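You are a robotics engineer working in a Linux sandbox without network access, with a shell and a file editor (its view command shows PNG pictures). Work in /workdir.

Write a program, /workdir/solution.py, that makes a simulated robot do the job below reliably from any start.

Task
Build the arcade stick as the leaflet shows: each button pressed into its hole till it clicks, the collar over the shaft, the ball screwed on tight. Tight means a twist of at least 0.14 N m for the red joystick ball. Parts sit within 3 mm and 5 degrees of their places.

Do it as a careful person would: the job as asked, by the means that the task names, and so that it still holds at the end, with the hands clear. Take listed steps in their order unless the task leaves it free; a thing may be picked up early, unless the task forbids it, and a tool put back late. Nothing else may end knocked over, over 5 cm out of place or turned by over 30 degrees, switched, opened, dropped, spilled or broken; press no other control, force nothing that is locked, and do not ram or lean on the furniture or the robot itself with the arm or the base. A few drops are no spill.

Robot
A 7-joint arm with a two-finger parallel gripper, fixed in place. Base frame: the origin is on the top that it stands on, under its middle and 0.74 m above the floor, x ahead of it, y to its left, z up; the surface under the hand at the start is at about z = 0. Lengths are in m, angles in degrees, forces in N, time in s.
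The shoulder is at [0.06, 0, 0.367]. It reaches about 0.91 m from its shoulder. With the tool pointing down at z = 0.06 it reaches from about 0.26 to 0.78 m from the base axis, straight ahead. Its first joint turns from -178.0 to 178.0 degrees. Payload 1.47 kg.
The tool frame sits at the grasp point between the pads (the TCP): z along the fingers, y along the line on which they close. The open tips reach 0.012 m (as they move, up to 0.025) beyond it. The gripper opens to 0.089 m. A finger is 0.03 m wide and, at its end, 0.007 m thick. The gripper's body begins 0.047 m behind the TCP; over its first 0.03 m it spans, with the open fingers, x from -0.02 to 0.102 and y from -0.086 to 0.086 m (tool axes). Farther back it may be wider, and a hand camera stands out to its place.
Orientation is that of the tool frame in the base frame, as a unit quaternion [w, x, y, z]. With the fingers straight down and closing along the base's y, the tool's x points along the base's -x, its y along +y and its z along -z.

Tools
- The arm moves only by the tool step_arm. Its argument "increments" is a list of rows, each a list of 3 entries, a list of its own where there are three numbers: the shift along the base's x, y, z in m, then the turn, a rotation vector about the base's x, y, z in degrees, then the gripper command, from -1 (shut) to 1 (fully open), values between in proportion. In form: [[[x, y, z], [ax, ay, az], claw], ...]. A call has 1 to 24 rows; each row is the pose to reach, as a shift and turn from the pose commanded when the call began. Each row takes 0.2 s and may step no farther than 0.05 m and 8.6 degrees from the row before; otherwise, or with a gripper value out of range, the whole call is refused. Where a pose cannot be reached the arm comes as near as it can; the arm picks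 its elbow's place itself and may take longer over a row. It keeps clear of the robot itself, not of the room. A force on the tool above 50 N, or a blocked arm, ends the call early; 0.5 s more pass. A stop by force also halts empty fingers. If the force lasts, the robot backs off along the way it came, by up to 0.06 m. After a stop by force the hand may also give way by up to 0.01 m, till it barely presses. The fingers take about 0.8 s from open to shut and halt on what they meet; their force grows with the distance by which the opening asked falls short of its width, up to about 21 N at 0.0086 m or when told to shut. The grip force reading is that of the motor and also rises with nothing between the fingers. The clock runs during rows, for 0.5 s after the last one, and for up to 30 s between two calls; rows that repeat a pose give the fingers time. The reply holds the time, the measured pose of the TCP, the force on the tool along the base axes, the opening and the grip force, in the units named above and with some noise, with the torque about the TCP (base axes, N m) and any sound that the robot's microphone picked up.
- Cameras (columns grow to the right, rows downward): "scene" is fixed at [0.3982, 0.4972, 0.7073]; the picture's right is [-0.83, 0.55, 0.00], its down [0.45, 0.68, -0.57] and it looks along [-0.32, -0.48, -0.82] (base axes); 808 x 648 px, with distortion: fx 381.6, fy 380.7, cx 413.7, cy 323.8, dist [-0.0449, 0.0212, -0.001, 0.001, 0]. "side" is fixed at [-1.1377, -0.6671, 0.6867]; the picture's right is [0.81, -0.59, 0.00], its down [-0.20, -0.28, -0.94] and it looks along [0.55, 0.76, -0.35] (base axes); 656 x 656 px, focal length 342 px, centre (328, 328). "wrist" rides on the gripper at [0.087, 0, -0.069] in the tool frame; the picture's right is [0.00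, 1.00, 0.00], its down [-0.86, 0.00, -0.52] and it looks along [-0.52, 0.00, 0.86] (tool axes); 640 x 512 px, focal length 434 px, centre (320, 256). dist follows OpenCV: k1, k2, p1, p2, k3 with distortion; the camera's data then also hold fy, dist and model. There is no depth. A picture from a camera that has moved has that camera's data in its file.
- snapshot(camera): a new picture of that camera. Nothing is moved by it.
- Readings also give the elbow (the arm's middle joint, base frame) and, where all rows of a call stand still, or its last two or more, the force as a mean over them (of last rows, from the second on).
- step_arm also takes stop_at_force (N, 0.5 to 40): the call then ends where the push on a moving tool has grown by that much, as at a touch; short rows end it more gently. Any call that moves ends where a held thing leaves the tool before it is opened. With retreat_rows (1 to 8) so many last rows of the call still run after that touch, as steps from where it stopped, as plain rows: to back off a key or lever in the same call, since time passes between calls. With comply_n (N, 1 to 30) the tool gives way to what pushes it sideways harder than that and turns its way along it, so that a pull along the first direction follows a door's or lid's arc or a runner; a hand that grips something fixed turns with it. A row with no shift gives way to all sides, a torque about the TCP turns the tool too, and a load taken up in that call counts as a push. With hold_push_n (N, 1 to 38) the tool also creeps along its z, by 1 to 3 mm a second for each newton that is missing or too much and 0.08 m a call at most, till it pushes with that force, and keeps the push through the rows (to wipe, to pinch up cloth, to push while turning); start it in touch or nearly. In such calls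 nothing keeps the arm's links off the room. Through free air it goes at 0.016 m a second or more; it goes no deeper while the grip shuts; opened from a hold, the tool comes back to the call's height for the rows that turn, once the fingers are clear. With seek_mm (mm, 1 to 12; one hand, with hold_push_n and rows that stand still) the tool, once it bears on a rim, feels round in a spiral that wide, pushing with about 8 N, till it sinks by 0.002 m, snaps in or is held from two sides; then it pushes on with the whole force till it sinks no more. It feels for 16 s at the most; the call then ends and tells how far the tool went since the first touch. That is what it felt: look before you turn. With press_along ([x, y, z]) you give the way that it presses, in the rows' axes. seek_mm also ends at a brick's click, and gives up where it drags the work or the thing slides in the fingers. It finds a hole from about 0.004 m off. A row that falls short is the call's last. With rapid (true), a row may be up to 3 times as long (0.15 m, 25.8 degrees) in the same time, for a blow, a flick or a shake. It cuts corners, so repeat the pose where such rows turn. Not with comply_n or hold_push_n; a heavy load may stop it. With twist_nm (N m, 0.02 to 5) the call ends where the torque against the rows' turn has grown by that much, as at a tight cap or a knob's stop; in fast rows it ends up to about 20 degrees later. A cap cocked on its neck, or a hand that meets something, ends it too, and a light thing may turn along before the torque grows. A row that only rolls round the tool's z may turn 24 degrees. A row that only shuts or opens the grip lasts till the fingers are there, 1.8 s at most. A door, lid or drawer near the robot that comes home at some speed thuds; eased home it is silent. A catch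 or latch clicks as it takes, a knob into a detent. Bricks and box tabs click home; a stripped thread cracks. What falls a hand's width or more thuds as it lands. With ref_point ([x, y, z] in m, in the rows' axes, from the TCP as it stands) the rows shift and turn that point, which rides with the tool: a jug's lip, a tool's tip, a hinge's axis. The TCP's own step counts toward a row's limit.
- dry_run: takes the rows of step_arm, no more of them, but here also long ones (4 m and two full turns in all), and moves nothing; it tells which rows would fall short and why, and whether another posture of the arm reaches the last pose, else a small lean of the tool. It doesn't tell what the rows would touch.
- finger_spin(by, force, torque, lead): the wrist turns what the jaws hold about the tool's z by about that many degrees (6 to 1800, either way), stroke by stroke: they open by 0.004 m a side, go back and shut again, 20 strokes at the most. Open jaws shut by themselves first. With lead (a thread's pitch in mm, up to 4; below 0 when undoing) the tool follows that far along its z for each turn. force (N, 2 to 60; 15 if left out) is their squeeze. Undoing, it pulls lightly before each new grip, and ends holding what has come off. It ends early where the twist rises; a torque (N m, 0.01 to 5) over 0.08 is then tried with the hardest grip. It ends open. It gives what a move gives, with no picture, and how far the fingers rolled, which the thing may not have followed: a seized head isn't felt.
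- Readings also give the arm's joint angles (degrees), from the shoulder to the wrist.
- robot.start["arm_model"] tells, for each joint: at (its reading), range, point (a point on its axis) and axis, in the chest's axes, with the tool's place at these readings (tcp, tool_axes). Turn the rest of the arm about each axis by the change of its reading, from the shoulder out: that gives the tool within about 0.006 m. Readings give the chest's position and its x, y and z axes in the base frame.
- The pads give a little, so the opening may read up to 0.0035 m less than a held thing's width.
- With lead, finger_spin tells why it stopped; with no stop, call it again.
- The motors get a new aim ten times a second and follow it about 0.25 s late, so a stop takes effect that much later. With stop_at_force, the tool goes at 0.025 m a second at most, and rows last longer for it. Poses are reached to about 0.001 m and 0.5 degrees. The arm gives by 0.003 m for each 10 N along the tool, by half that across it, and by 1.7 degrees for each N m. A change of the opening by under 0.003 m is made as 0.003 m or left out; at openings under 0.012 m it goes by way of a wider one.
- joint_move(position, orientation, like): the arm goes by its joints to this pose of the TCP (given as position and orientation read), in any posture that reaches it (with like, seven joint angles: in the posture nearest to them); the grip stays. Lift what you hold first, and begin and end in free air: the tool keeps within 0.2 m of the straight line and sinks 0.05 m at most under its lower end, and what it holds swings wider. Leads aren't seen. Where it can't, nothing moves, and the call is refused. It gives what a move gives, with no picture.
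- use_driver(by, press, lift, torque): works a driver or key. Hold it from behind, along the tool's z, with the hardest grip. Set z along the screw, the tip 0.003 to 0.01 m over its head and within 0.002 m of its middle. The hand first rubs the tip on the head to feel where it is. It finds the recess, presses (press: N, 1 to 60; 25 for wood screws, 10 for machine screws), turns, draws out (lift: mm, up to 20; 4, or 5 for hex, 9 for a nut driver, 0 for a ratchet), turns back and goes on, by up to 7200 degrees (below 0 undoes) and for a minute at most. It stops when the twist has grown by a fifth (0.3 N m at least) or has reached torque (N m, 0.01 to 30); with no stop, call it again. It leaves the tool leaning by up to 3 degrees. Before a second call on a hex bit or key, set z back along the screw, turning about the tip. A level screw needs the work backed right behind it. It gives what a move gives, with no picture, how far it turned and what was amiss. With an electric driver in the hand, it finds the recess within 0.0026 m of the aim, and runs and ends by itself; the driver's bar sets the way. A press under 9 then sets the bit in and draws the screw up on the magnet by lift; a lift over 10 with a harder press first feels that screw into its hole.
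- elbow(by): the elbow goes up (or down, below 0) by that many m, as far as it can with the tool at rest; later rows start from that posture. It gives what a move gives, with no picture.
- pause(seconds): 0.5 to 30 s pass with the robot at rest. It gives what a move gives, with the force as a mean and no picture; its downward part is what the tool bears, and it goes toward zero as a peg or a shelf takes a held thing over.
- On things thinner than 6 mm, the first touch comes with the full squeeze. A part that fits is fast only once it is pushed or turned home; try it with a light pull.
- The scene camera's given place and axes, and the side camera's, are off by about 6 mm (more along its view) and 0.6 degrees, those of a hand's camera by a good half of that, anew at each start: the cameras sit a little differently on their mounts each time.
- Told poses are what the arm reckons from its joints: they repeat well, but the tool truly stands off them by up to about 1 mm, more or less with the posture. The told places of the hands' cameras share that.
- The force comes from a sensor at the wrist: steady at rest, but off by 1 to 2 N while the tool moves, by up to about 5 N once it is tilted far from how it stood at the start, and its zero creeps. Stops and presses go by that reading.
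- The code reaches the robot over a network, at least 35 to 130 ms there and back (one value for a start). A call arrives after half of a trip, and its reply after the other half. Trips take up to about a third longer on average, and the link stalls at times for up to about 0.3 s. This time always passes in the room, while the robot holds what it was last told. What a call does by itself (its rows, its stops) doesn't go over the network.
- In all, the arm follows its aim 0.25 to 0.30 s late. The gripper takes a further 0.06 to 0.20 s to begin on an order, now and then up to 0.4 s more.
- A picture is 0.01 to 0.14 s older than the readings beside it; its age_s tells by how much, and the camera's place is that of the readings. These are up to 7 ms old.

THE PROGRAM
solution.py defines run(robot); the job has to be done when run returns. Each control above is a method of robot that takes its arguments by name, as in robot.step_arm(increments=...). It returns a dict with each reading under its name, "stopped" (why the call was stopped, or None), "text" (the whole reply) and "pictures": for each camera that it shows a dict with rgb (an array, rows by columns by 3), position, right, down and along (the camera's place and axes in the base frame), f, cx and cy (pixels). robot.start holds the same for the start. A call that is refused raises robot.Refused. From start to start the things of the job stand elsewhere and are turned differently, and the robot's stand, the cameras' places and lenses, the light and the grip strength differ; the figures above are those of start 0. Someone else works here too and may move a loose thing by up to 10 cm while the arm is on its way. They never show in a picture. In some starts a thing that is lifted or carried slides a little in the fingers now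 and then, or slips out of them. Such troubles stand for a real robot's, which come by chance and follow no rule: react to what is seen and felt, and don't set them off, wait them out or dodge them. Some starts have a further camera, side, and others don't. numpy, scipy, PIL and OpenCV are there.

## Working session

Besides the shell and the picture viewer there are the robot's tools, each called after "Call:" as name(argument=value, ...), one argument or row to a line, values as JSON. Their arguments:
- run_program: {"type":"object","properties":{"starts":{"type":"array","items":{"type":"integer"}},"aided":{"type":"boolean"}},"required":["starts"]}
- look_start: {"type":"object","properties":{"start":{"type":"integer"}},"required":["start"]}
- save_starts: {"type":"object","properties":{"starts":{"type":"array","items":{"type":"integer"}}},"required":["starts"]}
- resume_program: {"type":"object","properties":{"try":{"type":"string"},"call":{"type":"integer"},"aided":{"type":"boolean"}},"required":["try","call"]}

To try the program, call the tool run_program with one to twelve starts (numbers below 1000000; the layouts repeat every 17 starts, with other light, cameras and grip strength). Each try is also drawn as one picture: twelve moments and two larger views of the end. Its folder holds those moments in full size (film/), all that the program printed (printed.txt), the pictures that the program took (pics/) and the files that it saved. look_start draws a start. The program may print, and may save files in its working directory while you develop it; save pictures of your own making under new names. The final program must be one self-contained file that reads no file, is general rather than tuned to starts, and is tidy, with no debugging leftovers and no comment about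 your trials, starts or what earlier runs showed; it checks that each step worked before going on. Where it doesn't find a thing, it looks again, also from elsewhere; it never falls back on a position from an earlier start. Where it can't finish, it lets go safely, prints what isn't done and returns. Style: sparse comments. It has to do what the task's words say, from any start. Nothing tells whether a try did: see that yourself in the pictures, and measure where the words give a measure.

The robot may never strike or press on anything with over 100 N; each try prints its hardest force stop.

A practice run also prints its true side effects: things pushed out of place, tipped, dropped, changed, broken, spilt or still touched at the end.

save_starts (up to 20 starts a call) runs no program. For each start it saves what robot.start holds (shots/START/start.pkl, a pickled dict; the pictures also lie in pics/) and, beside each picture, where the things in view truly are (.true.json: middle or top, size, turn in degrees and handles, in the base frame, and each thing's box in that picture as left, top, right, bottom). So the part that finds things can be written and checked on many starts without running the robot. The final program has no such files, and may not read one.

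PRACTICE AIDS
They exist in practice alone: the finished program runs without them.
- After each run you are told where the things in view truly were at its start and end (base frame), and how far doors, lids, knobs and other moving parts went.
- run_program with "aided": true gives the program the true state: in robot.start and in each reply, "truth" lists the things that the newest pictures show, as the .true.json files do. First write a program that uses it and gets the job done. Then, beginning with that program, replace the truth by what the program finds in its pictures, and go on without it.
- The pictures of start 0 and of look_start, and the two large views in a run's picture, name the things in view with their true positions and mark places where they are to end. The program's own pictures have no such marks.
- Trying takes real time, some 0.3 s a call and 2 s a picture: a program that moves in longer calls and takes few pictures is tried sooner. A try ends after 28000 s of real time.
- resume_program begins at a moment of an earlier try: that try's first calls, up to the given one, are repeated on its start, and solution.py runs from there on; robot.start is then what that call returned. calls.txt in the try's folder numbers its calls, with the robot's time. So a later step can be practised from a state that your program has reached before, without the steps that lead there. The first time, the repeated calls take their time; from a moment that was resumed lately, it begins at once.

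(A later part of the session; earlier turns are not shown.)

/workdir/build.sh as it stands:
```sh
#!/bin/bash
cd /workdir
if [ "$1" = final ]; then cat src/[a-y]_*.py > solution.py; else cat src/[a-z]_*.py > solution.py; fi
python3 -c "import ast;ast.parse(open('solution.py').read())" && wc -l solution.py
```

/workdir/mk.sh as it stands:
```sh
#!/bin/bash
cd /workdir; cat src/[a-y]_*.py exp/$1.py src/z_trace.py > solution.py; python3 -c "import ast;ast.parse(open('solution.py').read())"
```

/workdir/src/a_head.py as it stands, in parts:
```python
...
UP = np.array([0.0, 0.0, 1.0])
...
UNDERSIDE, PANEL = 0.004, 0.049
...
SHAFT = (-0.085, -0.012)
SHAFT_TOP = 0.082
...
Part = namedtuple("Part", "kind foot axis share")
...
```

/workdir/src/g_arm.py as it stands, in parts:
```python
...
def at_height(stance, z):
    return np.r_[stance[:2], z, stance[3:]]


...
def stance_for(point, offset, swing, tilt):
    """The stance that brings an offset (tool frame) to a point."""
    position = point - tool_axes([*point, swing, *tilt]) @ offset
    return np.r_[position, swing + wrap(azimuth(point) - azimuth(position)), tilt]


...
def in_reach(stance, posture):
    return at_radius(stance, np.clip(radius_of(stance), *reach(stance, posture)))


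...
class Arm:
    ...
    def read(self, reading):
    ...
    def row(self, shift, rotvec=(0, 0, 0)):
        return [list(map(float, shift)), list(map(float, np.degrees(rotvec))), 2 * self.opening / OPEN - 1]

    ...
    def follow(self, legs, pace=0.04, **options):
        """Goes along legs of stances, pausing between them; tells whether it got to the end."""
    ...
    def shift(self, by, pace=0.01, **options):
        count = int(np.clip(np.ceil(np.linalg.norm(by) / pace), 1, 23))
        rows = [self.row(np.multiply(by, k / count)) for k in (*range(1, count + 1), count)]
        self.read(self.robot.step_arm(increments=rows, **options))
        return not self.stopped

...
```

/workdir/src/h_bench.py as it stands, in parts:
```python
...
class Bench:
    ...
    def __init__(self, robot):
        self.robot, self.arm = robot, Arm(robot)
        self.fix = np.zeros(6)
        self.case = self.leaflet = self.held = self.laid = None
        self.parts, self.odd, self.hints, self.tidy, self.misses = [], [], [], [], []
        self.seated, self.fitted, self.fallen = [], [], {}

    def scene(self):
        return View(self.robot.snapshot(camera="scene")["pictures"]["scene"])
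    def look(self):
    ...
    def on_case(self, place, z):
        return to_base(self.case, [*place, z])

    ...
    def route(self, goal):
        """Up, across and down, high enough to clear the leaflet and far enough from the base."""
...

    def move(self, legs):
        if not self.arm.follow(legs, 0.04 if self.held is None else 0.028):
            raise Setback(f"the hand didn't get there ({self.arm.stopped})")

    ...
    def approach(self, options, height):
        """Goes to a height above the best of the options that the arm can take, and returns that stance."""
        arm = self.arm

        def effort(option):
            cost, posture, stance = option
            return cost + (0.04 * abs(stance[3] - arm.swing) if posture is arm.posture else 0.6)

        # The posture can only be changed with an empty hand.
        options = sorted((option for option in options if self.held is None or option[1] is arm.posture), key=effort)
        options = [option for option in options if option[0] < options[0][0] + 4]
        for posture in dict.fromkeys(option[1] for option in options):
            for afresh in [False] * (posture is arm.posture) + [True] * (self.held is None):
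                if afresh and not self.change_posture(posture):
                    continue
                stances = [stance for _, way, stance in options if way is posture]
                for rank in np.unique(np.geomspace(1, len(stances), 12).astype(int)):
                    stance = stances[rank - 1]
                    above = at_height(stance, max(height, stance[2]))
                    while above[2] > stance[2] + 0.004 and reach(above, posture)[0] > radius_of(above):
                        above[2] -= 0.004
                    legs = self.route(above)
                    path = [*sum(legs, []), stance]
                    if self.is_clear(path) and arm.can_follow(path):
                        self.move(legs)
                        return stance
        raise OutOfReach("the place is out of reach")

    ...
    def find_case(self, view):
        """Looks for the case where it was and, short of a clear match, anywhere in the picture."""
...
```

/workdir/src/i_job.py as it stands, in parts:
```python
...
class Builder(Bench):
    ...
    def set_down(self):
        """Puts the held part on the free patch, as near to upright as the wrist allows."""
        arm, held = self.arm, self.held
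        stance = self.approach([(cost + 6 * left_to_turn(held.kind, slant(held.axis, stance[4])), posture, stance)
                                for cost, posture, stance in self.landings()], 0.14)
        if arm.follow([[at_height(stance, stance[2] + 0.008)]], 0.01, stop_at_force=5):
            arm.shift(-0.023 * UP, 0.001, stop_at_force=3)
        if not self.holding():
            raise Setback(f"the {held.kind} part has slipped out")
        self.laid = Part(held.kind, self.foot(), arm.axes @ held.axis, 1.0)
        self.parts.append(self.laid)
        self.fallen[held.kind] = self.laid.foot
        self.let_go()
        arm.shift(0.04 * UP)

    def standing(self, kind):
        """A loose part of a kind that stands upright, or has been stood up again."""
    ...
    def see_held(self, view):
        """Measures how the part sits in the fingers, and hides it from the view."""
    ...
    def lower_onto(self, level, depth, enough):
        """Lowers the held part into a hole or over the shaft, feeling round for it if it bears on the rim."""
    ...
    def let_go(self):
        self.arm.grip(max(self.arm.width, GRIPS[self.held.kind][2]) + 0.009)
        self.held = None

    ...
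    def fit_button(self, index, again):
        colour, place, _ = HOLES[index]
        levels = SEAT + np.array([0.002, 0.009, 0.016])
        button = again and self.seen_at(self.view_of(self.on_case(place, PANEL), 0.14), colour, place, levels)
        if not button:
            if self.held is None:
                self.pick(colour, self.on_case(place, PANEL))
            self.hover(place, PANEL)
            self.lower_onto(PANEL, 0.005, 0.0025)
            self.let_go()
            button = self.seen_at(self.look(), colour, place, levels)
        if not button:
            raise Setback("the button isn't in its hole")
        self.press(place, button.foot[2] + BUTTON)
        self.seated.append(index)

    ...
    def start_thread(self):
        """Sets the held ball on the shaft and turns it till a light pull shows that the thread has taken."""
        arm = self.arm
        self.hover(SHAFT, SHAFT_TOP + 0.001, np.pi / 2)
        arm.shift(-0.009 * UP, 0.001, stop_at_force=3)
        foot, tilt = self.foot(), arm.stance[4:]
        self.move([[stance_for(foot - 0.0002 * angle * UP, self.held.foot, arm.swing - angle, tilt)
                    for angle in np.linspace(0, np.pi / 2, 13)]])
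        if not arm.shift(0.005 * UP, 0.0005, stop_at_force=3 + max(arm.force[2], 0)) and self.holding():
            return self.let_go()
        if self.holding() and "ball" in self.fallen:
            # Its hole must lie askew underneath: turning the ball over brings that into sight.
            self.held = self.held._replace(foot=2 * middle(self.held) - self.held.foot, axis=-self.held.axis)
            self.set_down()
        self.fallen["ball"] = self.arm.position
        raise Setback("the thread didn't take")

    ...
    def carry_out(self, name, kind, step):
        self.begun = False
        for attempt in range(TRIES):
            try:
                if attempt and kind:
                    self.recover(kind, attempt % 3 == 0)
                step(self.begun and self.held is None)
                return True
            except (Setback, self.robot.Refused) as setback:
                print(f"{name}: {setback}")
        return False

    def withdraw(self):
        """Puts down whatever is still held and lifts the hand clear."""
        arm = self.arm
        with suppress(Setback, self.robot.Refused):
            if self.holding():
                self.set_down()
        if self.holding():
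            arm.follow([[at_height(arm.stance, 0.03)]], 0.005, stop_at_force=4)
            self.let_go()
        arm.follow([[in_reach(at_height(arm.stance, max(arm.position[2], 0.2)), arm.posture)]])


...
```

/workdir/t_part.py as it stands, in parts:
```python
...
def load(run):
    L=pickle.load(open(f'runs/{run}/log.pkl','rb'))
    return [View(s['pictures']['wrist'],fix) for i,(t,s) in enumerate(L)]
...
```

```bash
cd /workdir && for s in 108 110; do echo == $s; l=$(grep -n "!!" runs/018_start$s/trace.txt | head -1 | cut -d: -f1); tail -n +$((l-22)) runs/018_start$s/trace.txt | sed 's/np.float64//g; s/array//g' | grep -v -E "scan|search_case" | cut -c1-250 | head -85 | grep -v "fit_part.*0.006"; done
```

```text
== 108
143 step_ 2  t=194.7 [259.6 164.1  92. ] F [-0.4 -0.2  0.2] Tz 0.0 w=33.3 J [-6, 26, 59, 147, 126, -29, -19]  
>> lower_onto 0.049 0.005 0.0025
144 step_ 4 {'stop_at_force': 12} t=196.1 [259.6 164.   84.1] F [-0.5 -0.3  0.5] Tz 0.01 w=33.3 J [-3, 27, 56, 147, 124, -28, -17]  
145 step_ 1  t=197.3 [259.6 164.   84.1] F [-0.3  0.   0.5] Tz 0.01 w=42.8 J [-3, 27, 56, 147, 124, -28, -17]  
146 snap wrist #37
>> seen_at blue (0.012, -0.006)
      fit_case (1, ([264.1, 176.2]), (276.56), None, 0.82)
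      fit_part blue [259.4 163.1  28.9] [ 0. -0.] 0.98 (0.0005, 0.0005, 0.003, 0)
>> press (0.012, -0.006) 0.059861201580533194
147 step_ 2  t=198.7 [258.6 163.4  90.2] F [-0.3  0.1  0.1] Tz 0.01 w=42.8 J [-6, 26, 59, 148, 126, -28, -19]  
148 step_ 1  t=200.2 [258.6 163.5  90.1] F [-0.3  0.   0.2] Tz 0.01 w=0.0 J [-6, 26, 59, 148, 126, -28, -19]  
149 step_ 11 {'stop_at_force': 32} t=203.0 [259.1 163.8  82. ] F [-1.4 -1.8 25.6] Tz 0.01 w=0.0 J [-3, 26, 56, 148, 123, -26, -16]  ['heard: snap']
150 step_ 4  t=204.4 [258.2 163.7  93.1] F [ 0.1 -0.5  0. ] Tz 0.0 w=0.0 J [-7, 26, 60, 148, 126, -28, -20]  
>> pick green
>> find green
>> approach 0.12
152 step_ 12  t=208.1 [212.6 -81.3 112.7] F [ 0.   0.1 -0.1] Tz 0.01 w=50.1 J [-106, 14, 92, 162, 141, -22, -128]  
      stance [212.7 -80.9  45.1] [0. 0. 0.] r=0.173 best cost 0.71 room 0.018
153 snap wrist #38
      fit_part green [213.3 -81.3   5.2] [-0.  0.] 1.00 (0.004, 0.004, 0.002, 0)
      fit_part green [213.2 -81.3   5. ] [-0.  0.] 1.00 (0.004, 0.004, 0, 0)
154 step_ 2  t=209.5 [211.9 -81.4 112.6] F [-0.1  0.   0. ] Tz 0.0 w=50.1 J [-105, 11, 90, 161, 146, -21, -135] stopped in row 1: the arm was blocked (arm near the robot's body); the commanded pose is n 
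!! pick the hand didn't get there (stopped in row 1: the arm was blocked (arm near the robot's body); the commanded pose is now the measured one)
>> recover green False
155 step_ 3  t=210.3 [211.8 -81.2 112.5] F [-0.2  0.2 -0.1] Tz 0.0 w=50.1 J [-105, 11, 90, 161, 146, -21, -135]  ["out of reach, approached as far as the arm can: row 1 (row 1: the arm would meet the robot's body; short by 0.01 m and 0.0 degrees)"]
>> inspect
>> approach 0.19
157 step_ 12  t=213.5 [ 253.6 -103.2  189.9] F [0.  0.2 0.1] Tz 0.0 w=50.1 J [-131, 16, 113, 149, 156, -39, -90]  
      stance [ 253.2 -103.3  190. ] [-60.   0.   0.] r=0.219 best cost 0.14 room 0.076
158 snap wrist #39
>> regain_case
>> approach 0.19
160 step_ 9  t=217.3 [263.1 175.8 189.9] F [0.  0.2 0.1] Tz 0.0 w=50.1 J [-33, 17, 85, 139, 153, -42, -58]  
      stance [264.1 176.2 190. ] [-90.   0.   0.] r=0.270 best cost 0.01 room 0.087
161 snap wrist #40
      fit_case (1, ([263.6, 177. ]), (276.63), None, 0.93)
162 snap wrist #41
>> pick green
>> find green
>> approach 0.12
163 dry would fall short: row 23 (row 23: the arm would meet the robot's body; short by 0.007 m and 0.0 degrees; another posture of the arm reaches the last pose)
164 dry would fall short: row 22 (row 22: the arm would meet the robot's body; short by 0.006 m and 0.0 degrees; another posture of the arm reaches the last pose)
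165 dry would fall short: row 23 (row 23: the arm would meet the robot's body; short by 0.008 m and 0.0 degrees; another posture of the arm reaches the last pose)
167 step_ 11  t=222.2 [212.6 -80.7 111.9] F [0.1 0.1 0.2] Tz 0.0 w=50.1 J [-104, 11, 88, 161, 148, -21, -79]  
      stance [212.7 -80.7  44.9] [-60.   0.   0.] r=0.173 best cost 0.73 room 0.005
168 snap wrist #42
      fit_part green [212.8 -81.1   5.3] [ 0. -0.] 1.00 (0.004, 0.004, 0.002, 0)
      fit_part green [212.8 -80.9   5. ] [ 0. -0.] 1.00 (0.004, 0.004, 0, 0)
169 step_ 2  t=223.8 [212.3 -80.7  85.6] F [-0.1 -0.5  0. ] Tz 0.0 w=50.1 J [-72, 11, 60, 163, 136, -15, -61]  
170 step_ 6 {'stop_at_force': 6} t=226.0 [212.2 -80.6  50.7] F [-0.3  0.   0.5] Tz 0.0 w=50.1 J [-6, 13, 1, 166, 121, 0, -39]  ["out of reach, approached as far as the arm can: row 5 (row 5: the arm would meet the robot's body; short by 0.005 m and 0
!! pick the fingers met something
>> recover green False
171 step_ 3  t=227.6 [212.9 -81.4  70.1] F [-0.2 -0.2  0. ] Tz 0.0 w=50.1 J [-48, 11, 37, 163, 132, -9, -56]  
>> inspect
>> approach 0.19
173 step_ 7  t=229.9 [ 253.  -102.5  190.6] F [-0.1 -0.2  0. ] Tz 0.0 w=50.1 J [-129, 19, 113, 150, 152, -40, -85]  
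      stance [ 253.4 -102.9  190. ] [-60.   0.   0.] r=0.219 best cost 0.13 room 0.076
174 snap wrist #43
>> regain_case
>> approach 0.19
176 step_ 9  t=233.2 [262.6 177.2 188.9] F [-0.3 -0.1  0.2] Tz 0.0 w=50.1 J [-32, 17, 84, 139, 153, -42, -58]  
      stance [263.6 177.  190. ] [-90.   0.   0.] r=0.270 best cost 0.01 room 0.087
177 snap wrist #44
      fit_case (1, ([264. , 176.9]), (276.61), None, 0.93)
178 snap wrist #45
>> pick green
>> find green
>> approach 0.12
179 dry would fall short: row 23 (row 23: the arm would meet the robot's body; short by 0.008 m and 0.0 degrees; another posture of the arm reaches the last pose)
180 dry would fall short: row 23 (row 23: the arm would meet the robot's body; short by 0.008 m and 0.0 degrees; another posture of the arm reaches the last pose)
181 dry would fall short: row 23 (row 23: the arm would meet the robot's body; short by 0.008 m and 0.0 degrees; another posture of the arm reaches the last pose)
182 dry would fall short: row 24 (row 24: the arm would meet the robot's body; short by 0.004 m and 0.0 degrees; no clear posture reaches the last pose from here; it does with the tool turned by [-11.0, 10.0,
183 dry would fall short: row 23 (row 23: the arm would meet the robot's body; short by 0.007 m and 0.0 degrees; another posture of the arm reaches the last pose)
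184 dry would fall short: row 24 (row 24: the arm would meet the robot's body; short by 0.004 m and 0.0 degrees; no clear posture reaches the last pose from here; it does with the tool turned by [-15.0, 2.0, 
185 dry would fall short: row 23 (row 23: the arm would meet the robot's body; short by 0.006 m and 0.0 degrees; another posture of the arm reaches the last pose)
186 step_ 5  t=237.2 [324.4  51.3 230.3] F [0.  0.1 0.2] Tz 0.0 w=50.1 J [-77, 21, 101, 137, 152, -50, -57]  
187 joint 0  t=238.1 [324.7  51.8 230.2] F [-0.3 -0.2 -0.2] Tz 0.0 w=50.1 J [-75, 23, 100, 137, 150, -51, -54]  
== 110
147 step_ 4  t=213.6 [270.1 535.8  59.1] F [ 0.   0.  -0.3] Tz 0.0 w=33.1 J [51, 45, 18, 100, -22, 37, -65]  
>> hover (0.012, -0.006) 0.049
>> approach 0.13322212498229136
149 step_ 17  t=217.9 [270.1 220.1 133.5] F [-0.1  0.2 -0.1] Tz 0.0 w=33.1 J [26, -6, 20, 162, 5, 23, -73]  
      stance [269.9 219.8  88.2] [70.1 -0.1  0.1] r=0.304 best cost 0.00 room 0.066
150 snap wrist #38
>> see_held
      fit_part blue [270.  220.3  90.7] [-0.2  0.2] 0.87 (0.0002, 0.001, 0.003, 0.003)
      fit_part blue [270.  220.3  90.7] [-0.2  0.2] 0.87 (0.0002, 0.001, 0.003, 0.003)
      fit_part blue [270.  220.3  90.7] [-0.2  0.2] 0.88 (0.0002, 0.001, 0.003, 0.003)
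      fit_part blue [270.  220.3  90.6] [-0.1  0.2] 0.90 (0.0002, 0.001, 0.003, 0.003)
      held [ 0.9  0.4 43. ] [-0.1  0. ]
      fit_case (1, ([279.4, 229.6]), (251.07), None, 0.89)
151 step_ 5  t=220.2 [269.3 219.7  95.7] F [-0.2 -0.2 -0.1] Tz 0.0 w=33.1 J [25, 3, 20, 162, -5, 13, -66]  
152 snap wrist #39
>> see_held
      fit_part blue [269.5 219.9  53. ] [ 0.2 -0.2] 0.96 (0.0002, 0.001, 0.003, 0.003)
      held [ 1.   0.2 42.6] [-0.1  0. ]
      fit_case (1, ([279.5, 229.6]), (251.02), None, 0.92)
153 step_ 2  t=221.6 [270.1 220.8  95.9] F [-0.1 -0.1 -0.1] Tz 0.0 w=33.1 J [25, 3, 19, 162, -5, 13, -65]  
>> lower_onto 0.049 0.005 0.0025
154 step_ 5 {'stop_at_force': 12} t=223.3 [270.  220.1  89.3] F [-0.1  0.1 -0.1] Tz 0.0 w=33.1 J [25, 5, 18, 162, -8, 12, -63] stopped in row 5: the force on the tool changed by as much as was asked; the commanded pos 
!! lower_onto the blue part doesn't go in
>> recover blue False
155 step_ 3  t=224.6 [270.4 220.1 108.8] F [-0.1 -0.1 -0.2] Tz 0.0 w=33.1 J [24, 0, 21, 162, 0, 16, -69]  
>> regain_case
>> approach 0.19
157 step_ 5  t=226.4 [278.5 229.4 190.7] F [ 0.   0.1 -0.2] Tz 0.0 w=33.1 J [26, -16, 21, 158, 9, 37, -66]  
      stance [279.5 229.6 190. ] [60.  0.  0.] r=0.318 best cost 0.01 room 0.109
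158 snap wrist #40
      fit_case (1, ([279.4, 229.4]), (251.08), None, 0.71)
      fit_case (1, ([279.4, 229.4]), (251.08), None, 0.71)
>> hover (0.012, -0.006) 0.049
>> approach 0.1366461510539429
160 step_ 3  t=228.6 [269.8 219.7 136.4] F [-0.1  0.  -0.1] Tz 0.01 w=33.1 J [24, -7, 23, 162, 6, 24, -64]  
      stance [270.  219.1  91.6] [60.1 -0.1  0. ] r=0.303 best cost 0.00 room 0.070
161 snap wrist #41
>> see_held
      fit_part blue [270.  219.5  94.3] [-0.1 -0.1] 0.94 (0.0002, 0.001, 0.003, 0.003)
      held [ 0.9  0.1 42.5] [-0.1  0.1]
      fit_case (1, ([279.5, 229.5]), (251.03), None, 0.83)
162 step_ 5  t=230.7 [270.4 220.3  94.9] F [-0.1  0.   0. ] Tz 0.0 w=33.1 J [21, 4, 22, 162, -5, 13, -56]  
163 snap wrist #42
>> see_held
      fit_part blue [270.5 220.3  52.6] [0.4 0.1] 0.96 (0.0002, 0.001, 0.003, 0.003)
      held [ 0.9  0.2 42.4] [-0.1  0.1]
      fit_case (1, ([279.7, 229.6]), (251.05), None, 0.82)
164 step_ 2  t=232.1 [269.9 220.8  95.1] F [ 0.  -0.2 -0.1] Tz 0.0 w=33.1 J [22, 4, 22, 162, -7, 14, -54]  
>> lower_onto 0.049 0.005 0.0025
165 step_ 4 {'stop_at_force': 12} t=233.7 [269.8 220.1  89.5] F [-0.1 -0.2  0. ] Tz 0.0 w=33.1 J [22, 5, 21, 162, -10, 12, -52] stopped in row 4: the force on the tool changed by as much as was asked; the commanded pos 
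!! lower_onto the blue part doesn't go in
>> recover blue False
166 step_ 3  t=234.9 [269.5 220.  109.5] F [ 0.  -0.1 -0.2] Tz 0.0 w=33.1 J [21, 0, 24, 162, 0, 17, -59]  
>> regain_case
>> approach 0.19
168 step_ 5  t=236.7 [279.9 229.3 190.1] F [-0.2  0.  -0.1] Tz 0.0 w=33.1 J [24, -16, 22, 158, 10, 37, -67]  
      stance [279.7 229.6 190. ] [60.  0.  0.] r=0.318 best cost 0.01 room 0.110
169 snap wrist #43
      fit_case (1, ([279.2, 229.5]), (251.08), None, 0.7)
      fit_case (1, ([279.2, 229.5]), (251.08), None, 0.7)
>> hover (0.012, -0.006) 0.049
>> approach 0.13637451101162734
171 step_ 3  t=238.8 [269.2 219.7 136.1] F [-0.3 -0.1  0. ] Tz 0.01 w=33.1 J [23, -7, 24, 162, 8, 24, -65]  
      stance [269.7 219.3  91.4] [60.1 -0.1  0.1] r=0.303 best cost 0.00 room 0.069
172 snap wrist #44
>> see_held
      fit_part blue [269.3 219.7  93.9] [0.3 0.2] 0.94 (0.0002, 0.001, 0.003, 0.003)
      held [ 0.8  0.1 42.1] [-0.1  0.2]
      fit_case (1, ([279.5, 229.5]), (251.05), None, 0.83)
173 step_ 5  t=240.9 [270.  220.9  94.9] F [ 0.  -0.2 -0.1] Tz 0.0 w=33.1 J [21, 4, 23, 162, -7, 14, -54]  
174 snap wrist #45
>> see_held
      fit_part blue [270.5 220.8  52.7] [-0.  -0.1] 1.00 (0.0002, 0.001, 0.003, 0.003)
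      held [ 0.8  0.3 42.2] [-0.1  0.1]
      fit_case (1, ([279.7, 229.8]), (251.03), None, 0.83)
175 step_ 2  t=242.3 [270.  220.9  95. ] F [ 0.  -0.1 -0.1] Tz 0.0 w=33.1 J [21, 4, 23, 162, -7, 14, -54]  
>> lower_onto 0.049 0.005 0.0025
176 step_ 4 {'stop_at_force': 12} t=243.7 [269.7 220.4  86.1] F [ 0.1 -0.2  0. ] Tz 0.0 w=33.1 J [22, 6, 21, 161, -12, 12, -50]  
177 step_ 1  t=245.0 [269.6 220.4  86.1] F [-0.2  0.2  0. ] Tz 0.0 w=43.2 J [22, 6, 21, 161, -12, 12, -50]  
178 snap wrist #46
>> seen_at blue (0.012, -0.006)
      fit_case (1, ([279.6, 229.6]), (251.04), None, 0.77)
      fit_part blue [269.9 220.5  29.1] [-0. -0.] 0.95 (0.0005, 0.0005, 0.003, 0)
>> press (0.012, -0.006) 0.06014190981505087
179 step_ 2  t=246.4 [269.8 221.6  90.5] F [-0.2  0.1  0.1] Tz 0.0 w=43.2 J [20, 5, 23, 162, -8, 13, -53]  
```

```bash
cd /workdir && sed -n '228,242p' runs/018_start101/calls.txt | cut -c1-150; grep -n "fit_case" runs/018_start101/trace.txt | sed -n '45,60p' | cut -c1-120 | sed 's/np.float64//g; s/array//g' | tail -8
cat > exp/thread.py <<'EOF'


def run(robot):
    import pickle
    st = pickle.load(open('/workdir/runs/018_start101/meta.pkl', 'rb'))[56]['state']
    b = Builder(robot); arm = b.arm
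    b.fix, b.case, b.leaflet, b.seated, b.fitted = st['fix'], st['case'], st['leaflet'], st['seated'], st['fitted']
    b.held = b.grasped = Part(*st['held']); arm.opening = 0.0
    swing = arm.swing
    rng = np.random.default_rng(1)
    for off in (0, 0.8, 1.3, 1.8, 2.5):
        for mode in ('plain', 'push', 'seek'):
            a = rng.uniform(0, 6.28); d = off * 1e-3 * np.array([np.cos(a), np.sin(a), 0])
            b.move([[stance_for(b.on_case(SHAFT, SHAFT_TOP + 0.012), b.held.foot, swing, (0, 0))]])
            view = b.look(); b.see_held(view); b.find_case(view)
            tip = b.on_case(SHAFT, SHAFT_TOP)
            b.move([[stance_for(tip + d + 0.005 * UP, b.held.foot, swing, (0, 0))]])
            arm.shift(-0.009 * UP, 0.001, stop_at_force=3)
            e0 = (b.foot() - tip) * 1000
            if mode == 'seek':
                r = robot.step_arm(increments=[arm.row(np.zeros(3))] * 2, hold_push_n=4, seek_mm=2, press_along=[0, 0, -1]); arm.read(r)
            e1 = (b.foot() - tip) * 1000
            foot, tilt = b.foot(), arm.stance[4:]
            path = [stance_for(foot - 0.0002 * angle * UP * (mode != 'push'), b.held.foot, arm.swing - angle, tilt) for angle in np.linspace(0, np.pi / 2, 13)]
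            arm.follow([path], 0.028, **(dict(hold_push_n=3) if mode == 'push' else {}))
            e2 = (b.foot() - tip) * 1000; f = arm.force
            took = not arm.shift(0.005 * UP, 0.0005, stop_at_force=3 + max(arm.force[2], 0))
            print(off, mode, 'TOOK' if took else 'no  ', e0, e1, e2, f, 'w %.1f' % (arm.width * 1000), (r['stopped'] or '')[:110] if mode == 'seek' else '')
            if took:
                for _ in range(3):
                    foot = b.foot()
                    arm.follow([[stance_for(foot + 0.0002 * angle * UP, b.held.foot, arm.swing + angle, tilt) for angle in np.linspace(0, 1.7 if _ == 0 else 0.3, 13)]], 0.028)
                    if arm.shift(0.005 * UP, 0.0005, stop_at_force=4):
                        break
                else:
                    print('stuck'); return
EOF
./mk.sh thread
```

```text
228 310.3 s step_arm
229 312.1 s step_arm
230 313.5 s step_arm
231 313.7 s dry_run
232 317.3 s step_arm
233 317.4 s snapshot
234 319.6 s step_arm
235 319.6 s snapshot
236 320.9 s step_arm
237 322.9 s step_arm
238 326.3 s step_arm
239 329.1 s step_arm
240 330.4 s step_arm
241 330.5 s dry_run
242 332.1 s step_arm
744:      fit_case (1, ([442.2,  15.1]), (211.64), None, 0.73)
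746:      fit_case (1, ([442.2,  15.1]), (211.64), None, 0.73)
761:      fit_case (1, ([442.2,  15.3]), (211.67), None, 0.66)
763:      fit_case (1, ([442.2,  15.3]), (211.67), None, 0.66)
```

Call:
resume_program(
  try="018_start101",
  call=235,
)

```text
start 101: the program ran to its end; ended at 640 s after 121 calls; force stops 0; side effects: st ball is still touched; picture: runs/019_start101/film.png
truly, at the start (base frame, m): arcade stick case middle [0.442, 0.017, 0.041], turned -149.0 degrees; white dust collar middle [0.653, 0.123, 0.013], turned -135.0 degrees; red joystick ball middle [0.704, 0.174, 0.022], turned -135.0 degrees; large red snap-in button middle [0.627, 0.252, 0.02], turned -135.0 degrees; large blue snap-in button middle [0.615, 0.162, 0.02], turned -135.0 degrees; large green snap-in button middle [0.252, -0.123, 0.02], turned -135.0 degrees; large red snap-in button middle [0.576, 0.201, 0.02], turned -135.0 degrees; large blue snap-in button middle [0.665, 0.213, 0.02], turned -135.0 degrees; large green snap-in button middle [0.201, -0.174, 0.02], turned -135.0 degrees; small yellow snap-in button middle [0.287, -0.245, 0.02], turned 115.0 degrees; small white snap-in button middle [0.32, -0.189, 0.02], turned 118.0 degrees
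truly, at the end (base frame, m): arcade stick case middle [0.434, 0.016, 0.041], turned -147.0 degrees; white dust collar middle [0.499, 0.072, 0.057], turned -139.0 degrees; red joystick ball middle [0.498, 0.071, 0.103], turned -138.0 degrees; large red snap-in button middle [0.397, 0.051, 0.042], turned -153.0 degrees; large blue snap-in button middle [0.327, -0.003, 0.042], turned -148.0 degrees; large green snap-in button middle [0.365, 0.019, 0.042], turned -97.0 degrees; large red snap-in button middle [0.389, -0.018, 0.042], turned -159.0 degrees; large blue snap-in button middle [0.421, 0.014, 0.042], turned -163.0 degrees; large green snap-in button middle [0.351, -0.04, 0.042], turned -60.0 degrees; small yellow snap-in button middle [0.417, -0.062, 0.042], turned 158.0 degrees; small white snap-in button middle [0.38, -0.086, 0.042], turned 135.0 degrees; stick parts tray middle [0.64, 0.187, 0.007], turned -135.0 degrees; arcade stick leaflet middle [0.637, -0.195, 0.133], turned -136.0 degrees; button tray middle [0.265, -0.187, 0.006], turned -135.0 degrees; yellow t-shirt middle [0.789, 0.366, 0.032], its own corners (two of the hem, then the upper outer ends) [[0.842, 0.425, 0.001], [0.797, 0.368, 0.001], [0.685, 0.401, 0.001], [0.882, 0.35, 0.001]], the middle of its top edge [0.714, 0.322, 0.005], 20% lying open
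0 plain no   [-0.2  0.9  1.8] [-0.2  0.9  1.8] [-0.4  0.5  1.5] [-0.3 -0.2 -0.5] w 34.0 
0 push TOOK [ 0.2  1.1 -0.4] [ 0.2  1.1 -0.4] [-0.2 -0.7 -1. ] [-1.  -2.7  3.4] w 34.0 
0 seek TOOK [-0.4  0.9 -0.3] [-0.9  0.7 -0.2] [-0.9 -0.1 -0.7] [-2.7  2.7  1.7] w 33.6 
0.8 plain TOOK [ 0.5  1.3 -0.8] [ 0.5  1.3 -0.8] [ 0.4 -0.4 -1.1] [-0.6 -2.5 -2.6] w 33.6 
0.8 push TOOK [-0.3  1.7 -0.7] [-0.3  1.7 -0.7] [-0.2  0.2 -1.2] [-1.  -3.4  3.4] w 33.6 
0.8 seek TOOK [-0.7  0.9 -0.6] [-4.1  1.4 -0.6] [-3.9 -0.1 -0.9] [0.2 1.  3.8] w 33.6 
1.3 plain TOOK [0.2 1.1 0.2] [0.2 1.1 0.2] [ 0.1  0.8 -0. ] [ 1.3  2.7 -3. ] w 33.6 
1.3 push TOOK [-0.8  1.8 -1.3] [-0.8  1.8 -1.3] [-0.7  1.1 -1.6] [ 1.5 -2.3  1.9] w 33.6 
1.3 seek TOOK [-1.   0.3 -1.3] [-1.2  0.2 -1.3] [-1.4 -0.2 -1.7] [-0.4  0.1  0.3] w 33.6 stopped in row 2: it sank and bears again, or is held from two sides; the commanded pose is now the measured o
1.8 plain TOOK [ 2.5  1.3 -0.4] [ 2.5  1.3 -0.4] [ 0.2  0.7 -1.5] [-5.2 -1.  -0.1] w 33.6 
1.8 push TOOK [ 0.2 -0.4 -1.2] [ 0.2 -0.4 -1.2] [-0.1 -0.8 -1.5] [-3.3  2.   3.1] w 33.6 
1.8 seek TOOK [-1.   0.7 -1.4] [-1.2  1.  -0.2] [-2.3  1.3 -1.6] [ 1.2 -2.6 -1.1] w 33.6 
2.5 plain no   [-1.3  2.6 -0.5] [-1.3  2.6 -0.5] [-1.2  2.6 -0.4] [-0.7  0.   0.4] w 33.6 
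2.5 push TOOK [ 1.5 -1.3 -0.3] [ 1.5 -1.3 -0.3] [ 0.3 -0.2 -1.1] [-2.9  2.1  3.5] w 33.6 
2.5 seek TOOK [-1.   3.3 -0.4] [-0.6 -0.2 -1.3] [-1.  -0.  -1.4] [0.1 1.7 4.6] w 33.6 
real 591 s, cpu 12 s
```

```bash
cd /workdir && python3 - <<'EOF'
def sub(f, a, b):
    s = open(f).read(); assert s.count(a) == 1, (f, a, s.count(a)); open(f, 'w').write(s.replace(a, b))
J = 'src/i_job.py'; H = 'src/h_bench.py'
sub(J, '''        self.move([[stance_for(foot - 0.0002 * angle * UP, self.held.foot, arm.swing - angle, tilt)
                    for angle in np.linspace(0, np.pi / 2, 13)]])
''', '''        self.move([[stance_for(foot, self.held.foot, arm.swing - angle, tilt)
                    for angle in np.linspace(0, np.pi / 2, 13)]], hold_push_n=3)
''')
sub(H, '''    def move(self, legs):
        if not self.arm.follow(legs, 0.04 if self.held is None else 0.028):
''', '''    def move(self, legs, **options):
        if not self.arm.follow(legs, 0.04 if self.held is None else 0.028, **options):
''')
sub(J, "self.lower_onto(PANEL, 0.005, 0.0025)", "self.lower_onto(PANEL, 0.005, 0.0018)")
sub(H, '''            return cost + (0.04 * abs(stance[3] - arm.swing) if posture is arm.posture else 0.6)
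''', '''            failures = sum(np.linalg.norm((stance - other) * [20, 20, 20, 1, 2, 2]) < 0.5 for other in self.failed)
            return cost + 0.5 * failures + (0.04 * abs(stance[3] - arm.swing) if posture is arm.posture else 0.6)
''')
sub(H, '''                        self.move(legs)
                        return stance
''', '''                        self.chosen = stance
                        self.move(legs)
                        return stance
''')
sub(H, '''        self.seated, self.fitted, self.fallen = [], [], {}
''', '''        self.seated, self.fitted, self.fallen = [], [], {}
        self.chosen, self.failed = self.arm.stance, []
''')
sub(J, '''        self.begun = False
        for attempt''', '''        self.begun, self.failed = False, []
        for attempt''')
sub(J, '''                print(f"{name}: {setback}")
''', '''                print(f"{name}: {setback}")
                self.failed.append(self.chosen)
''')
sub(J, '''            self.let_go()
        arm.follow([[in_reach(at_height(arm.stance, max(arm.position[2], 0.2)), arm.posture)]])
''', '''            self.let_go()
        with suppress(self.robot.Refused):
            arm.follow(self.route(in_reach(np.r_[self.case[:2], 0.22, arm.swing, 0, 0], arm.posture)))
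''')
sub(J, '''"""Puts down whatever is still held and lifts the hand clear."""''', '''"""Puts down whatever is still held and parks the hand high over the case."""''')
EOF
./build.sh; awk 'length>120{print FILENAME": "FNR": "length}' src/[a-y]*.py
```

```text
1513 solution.py
```

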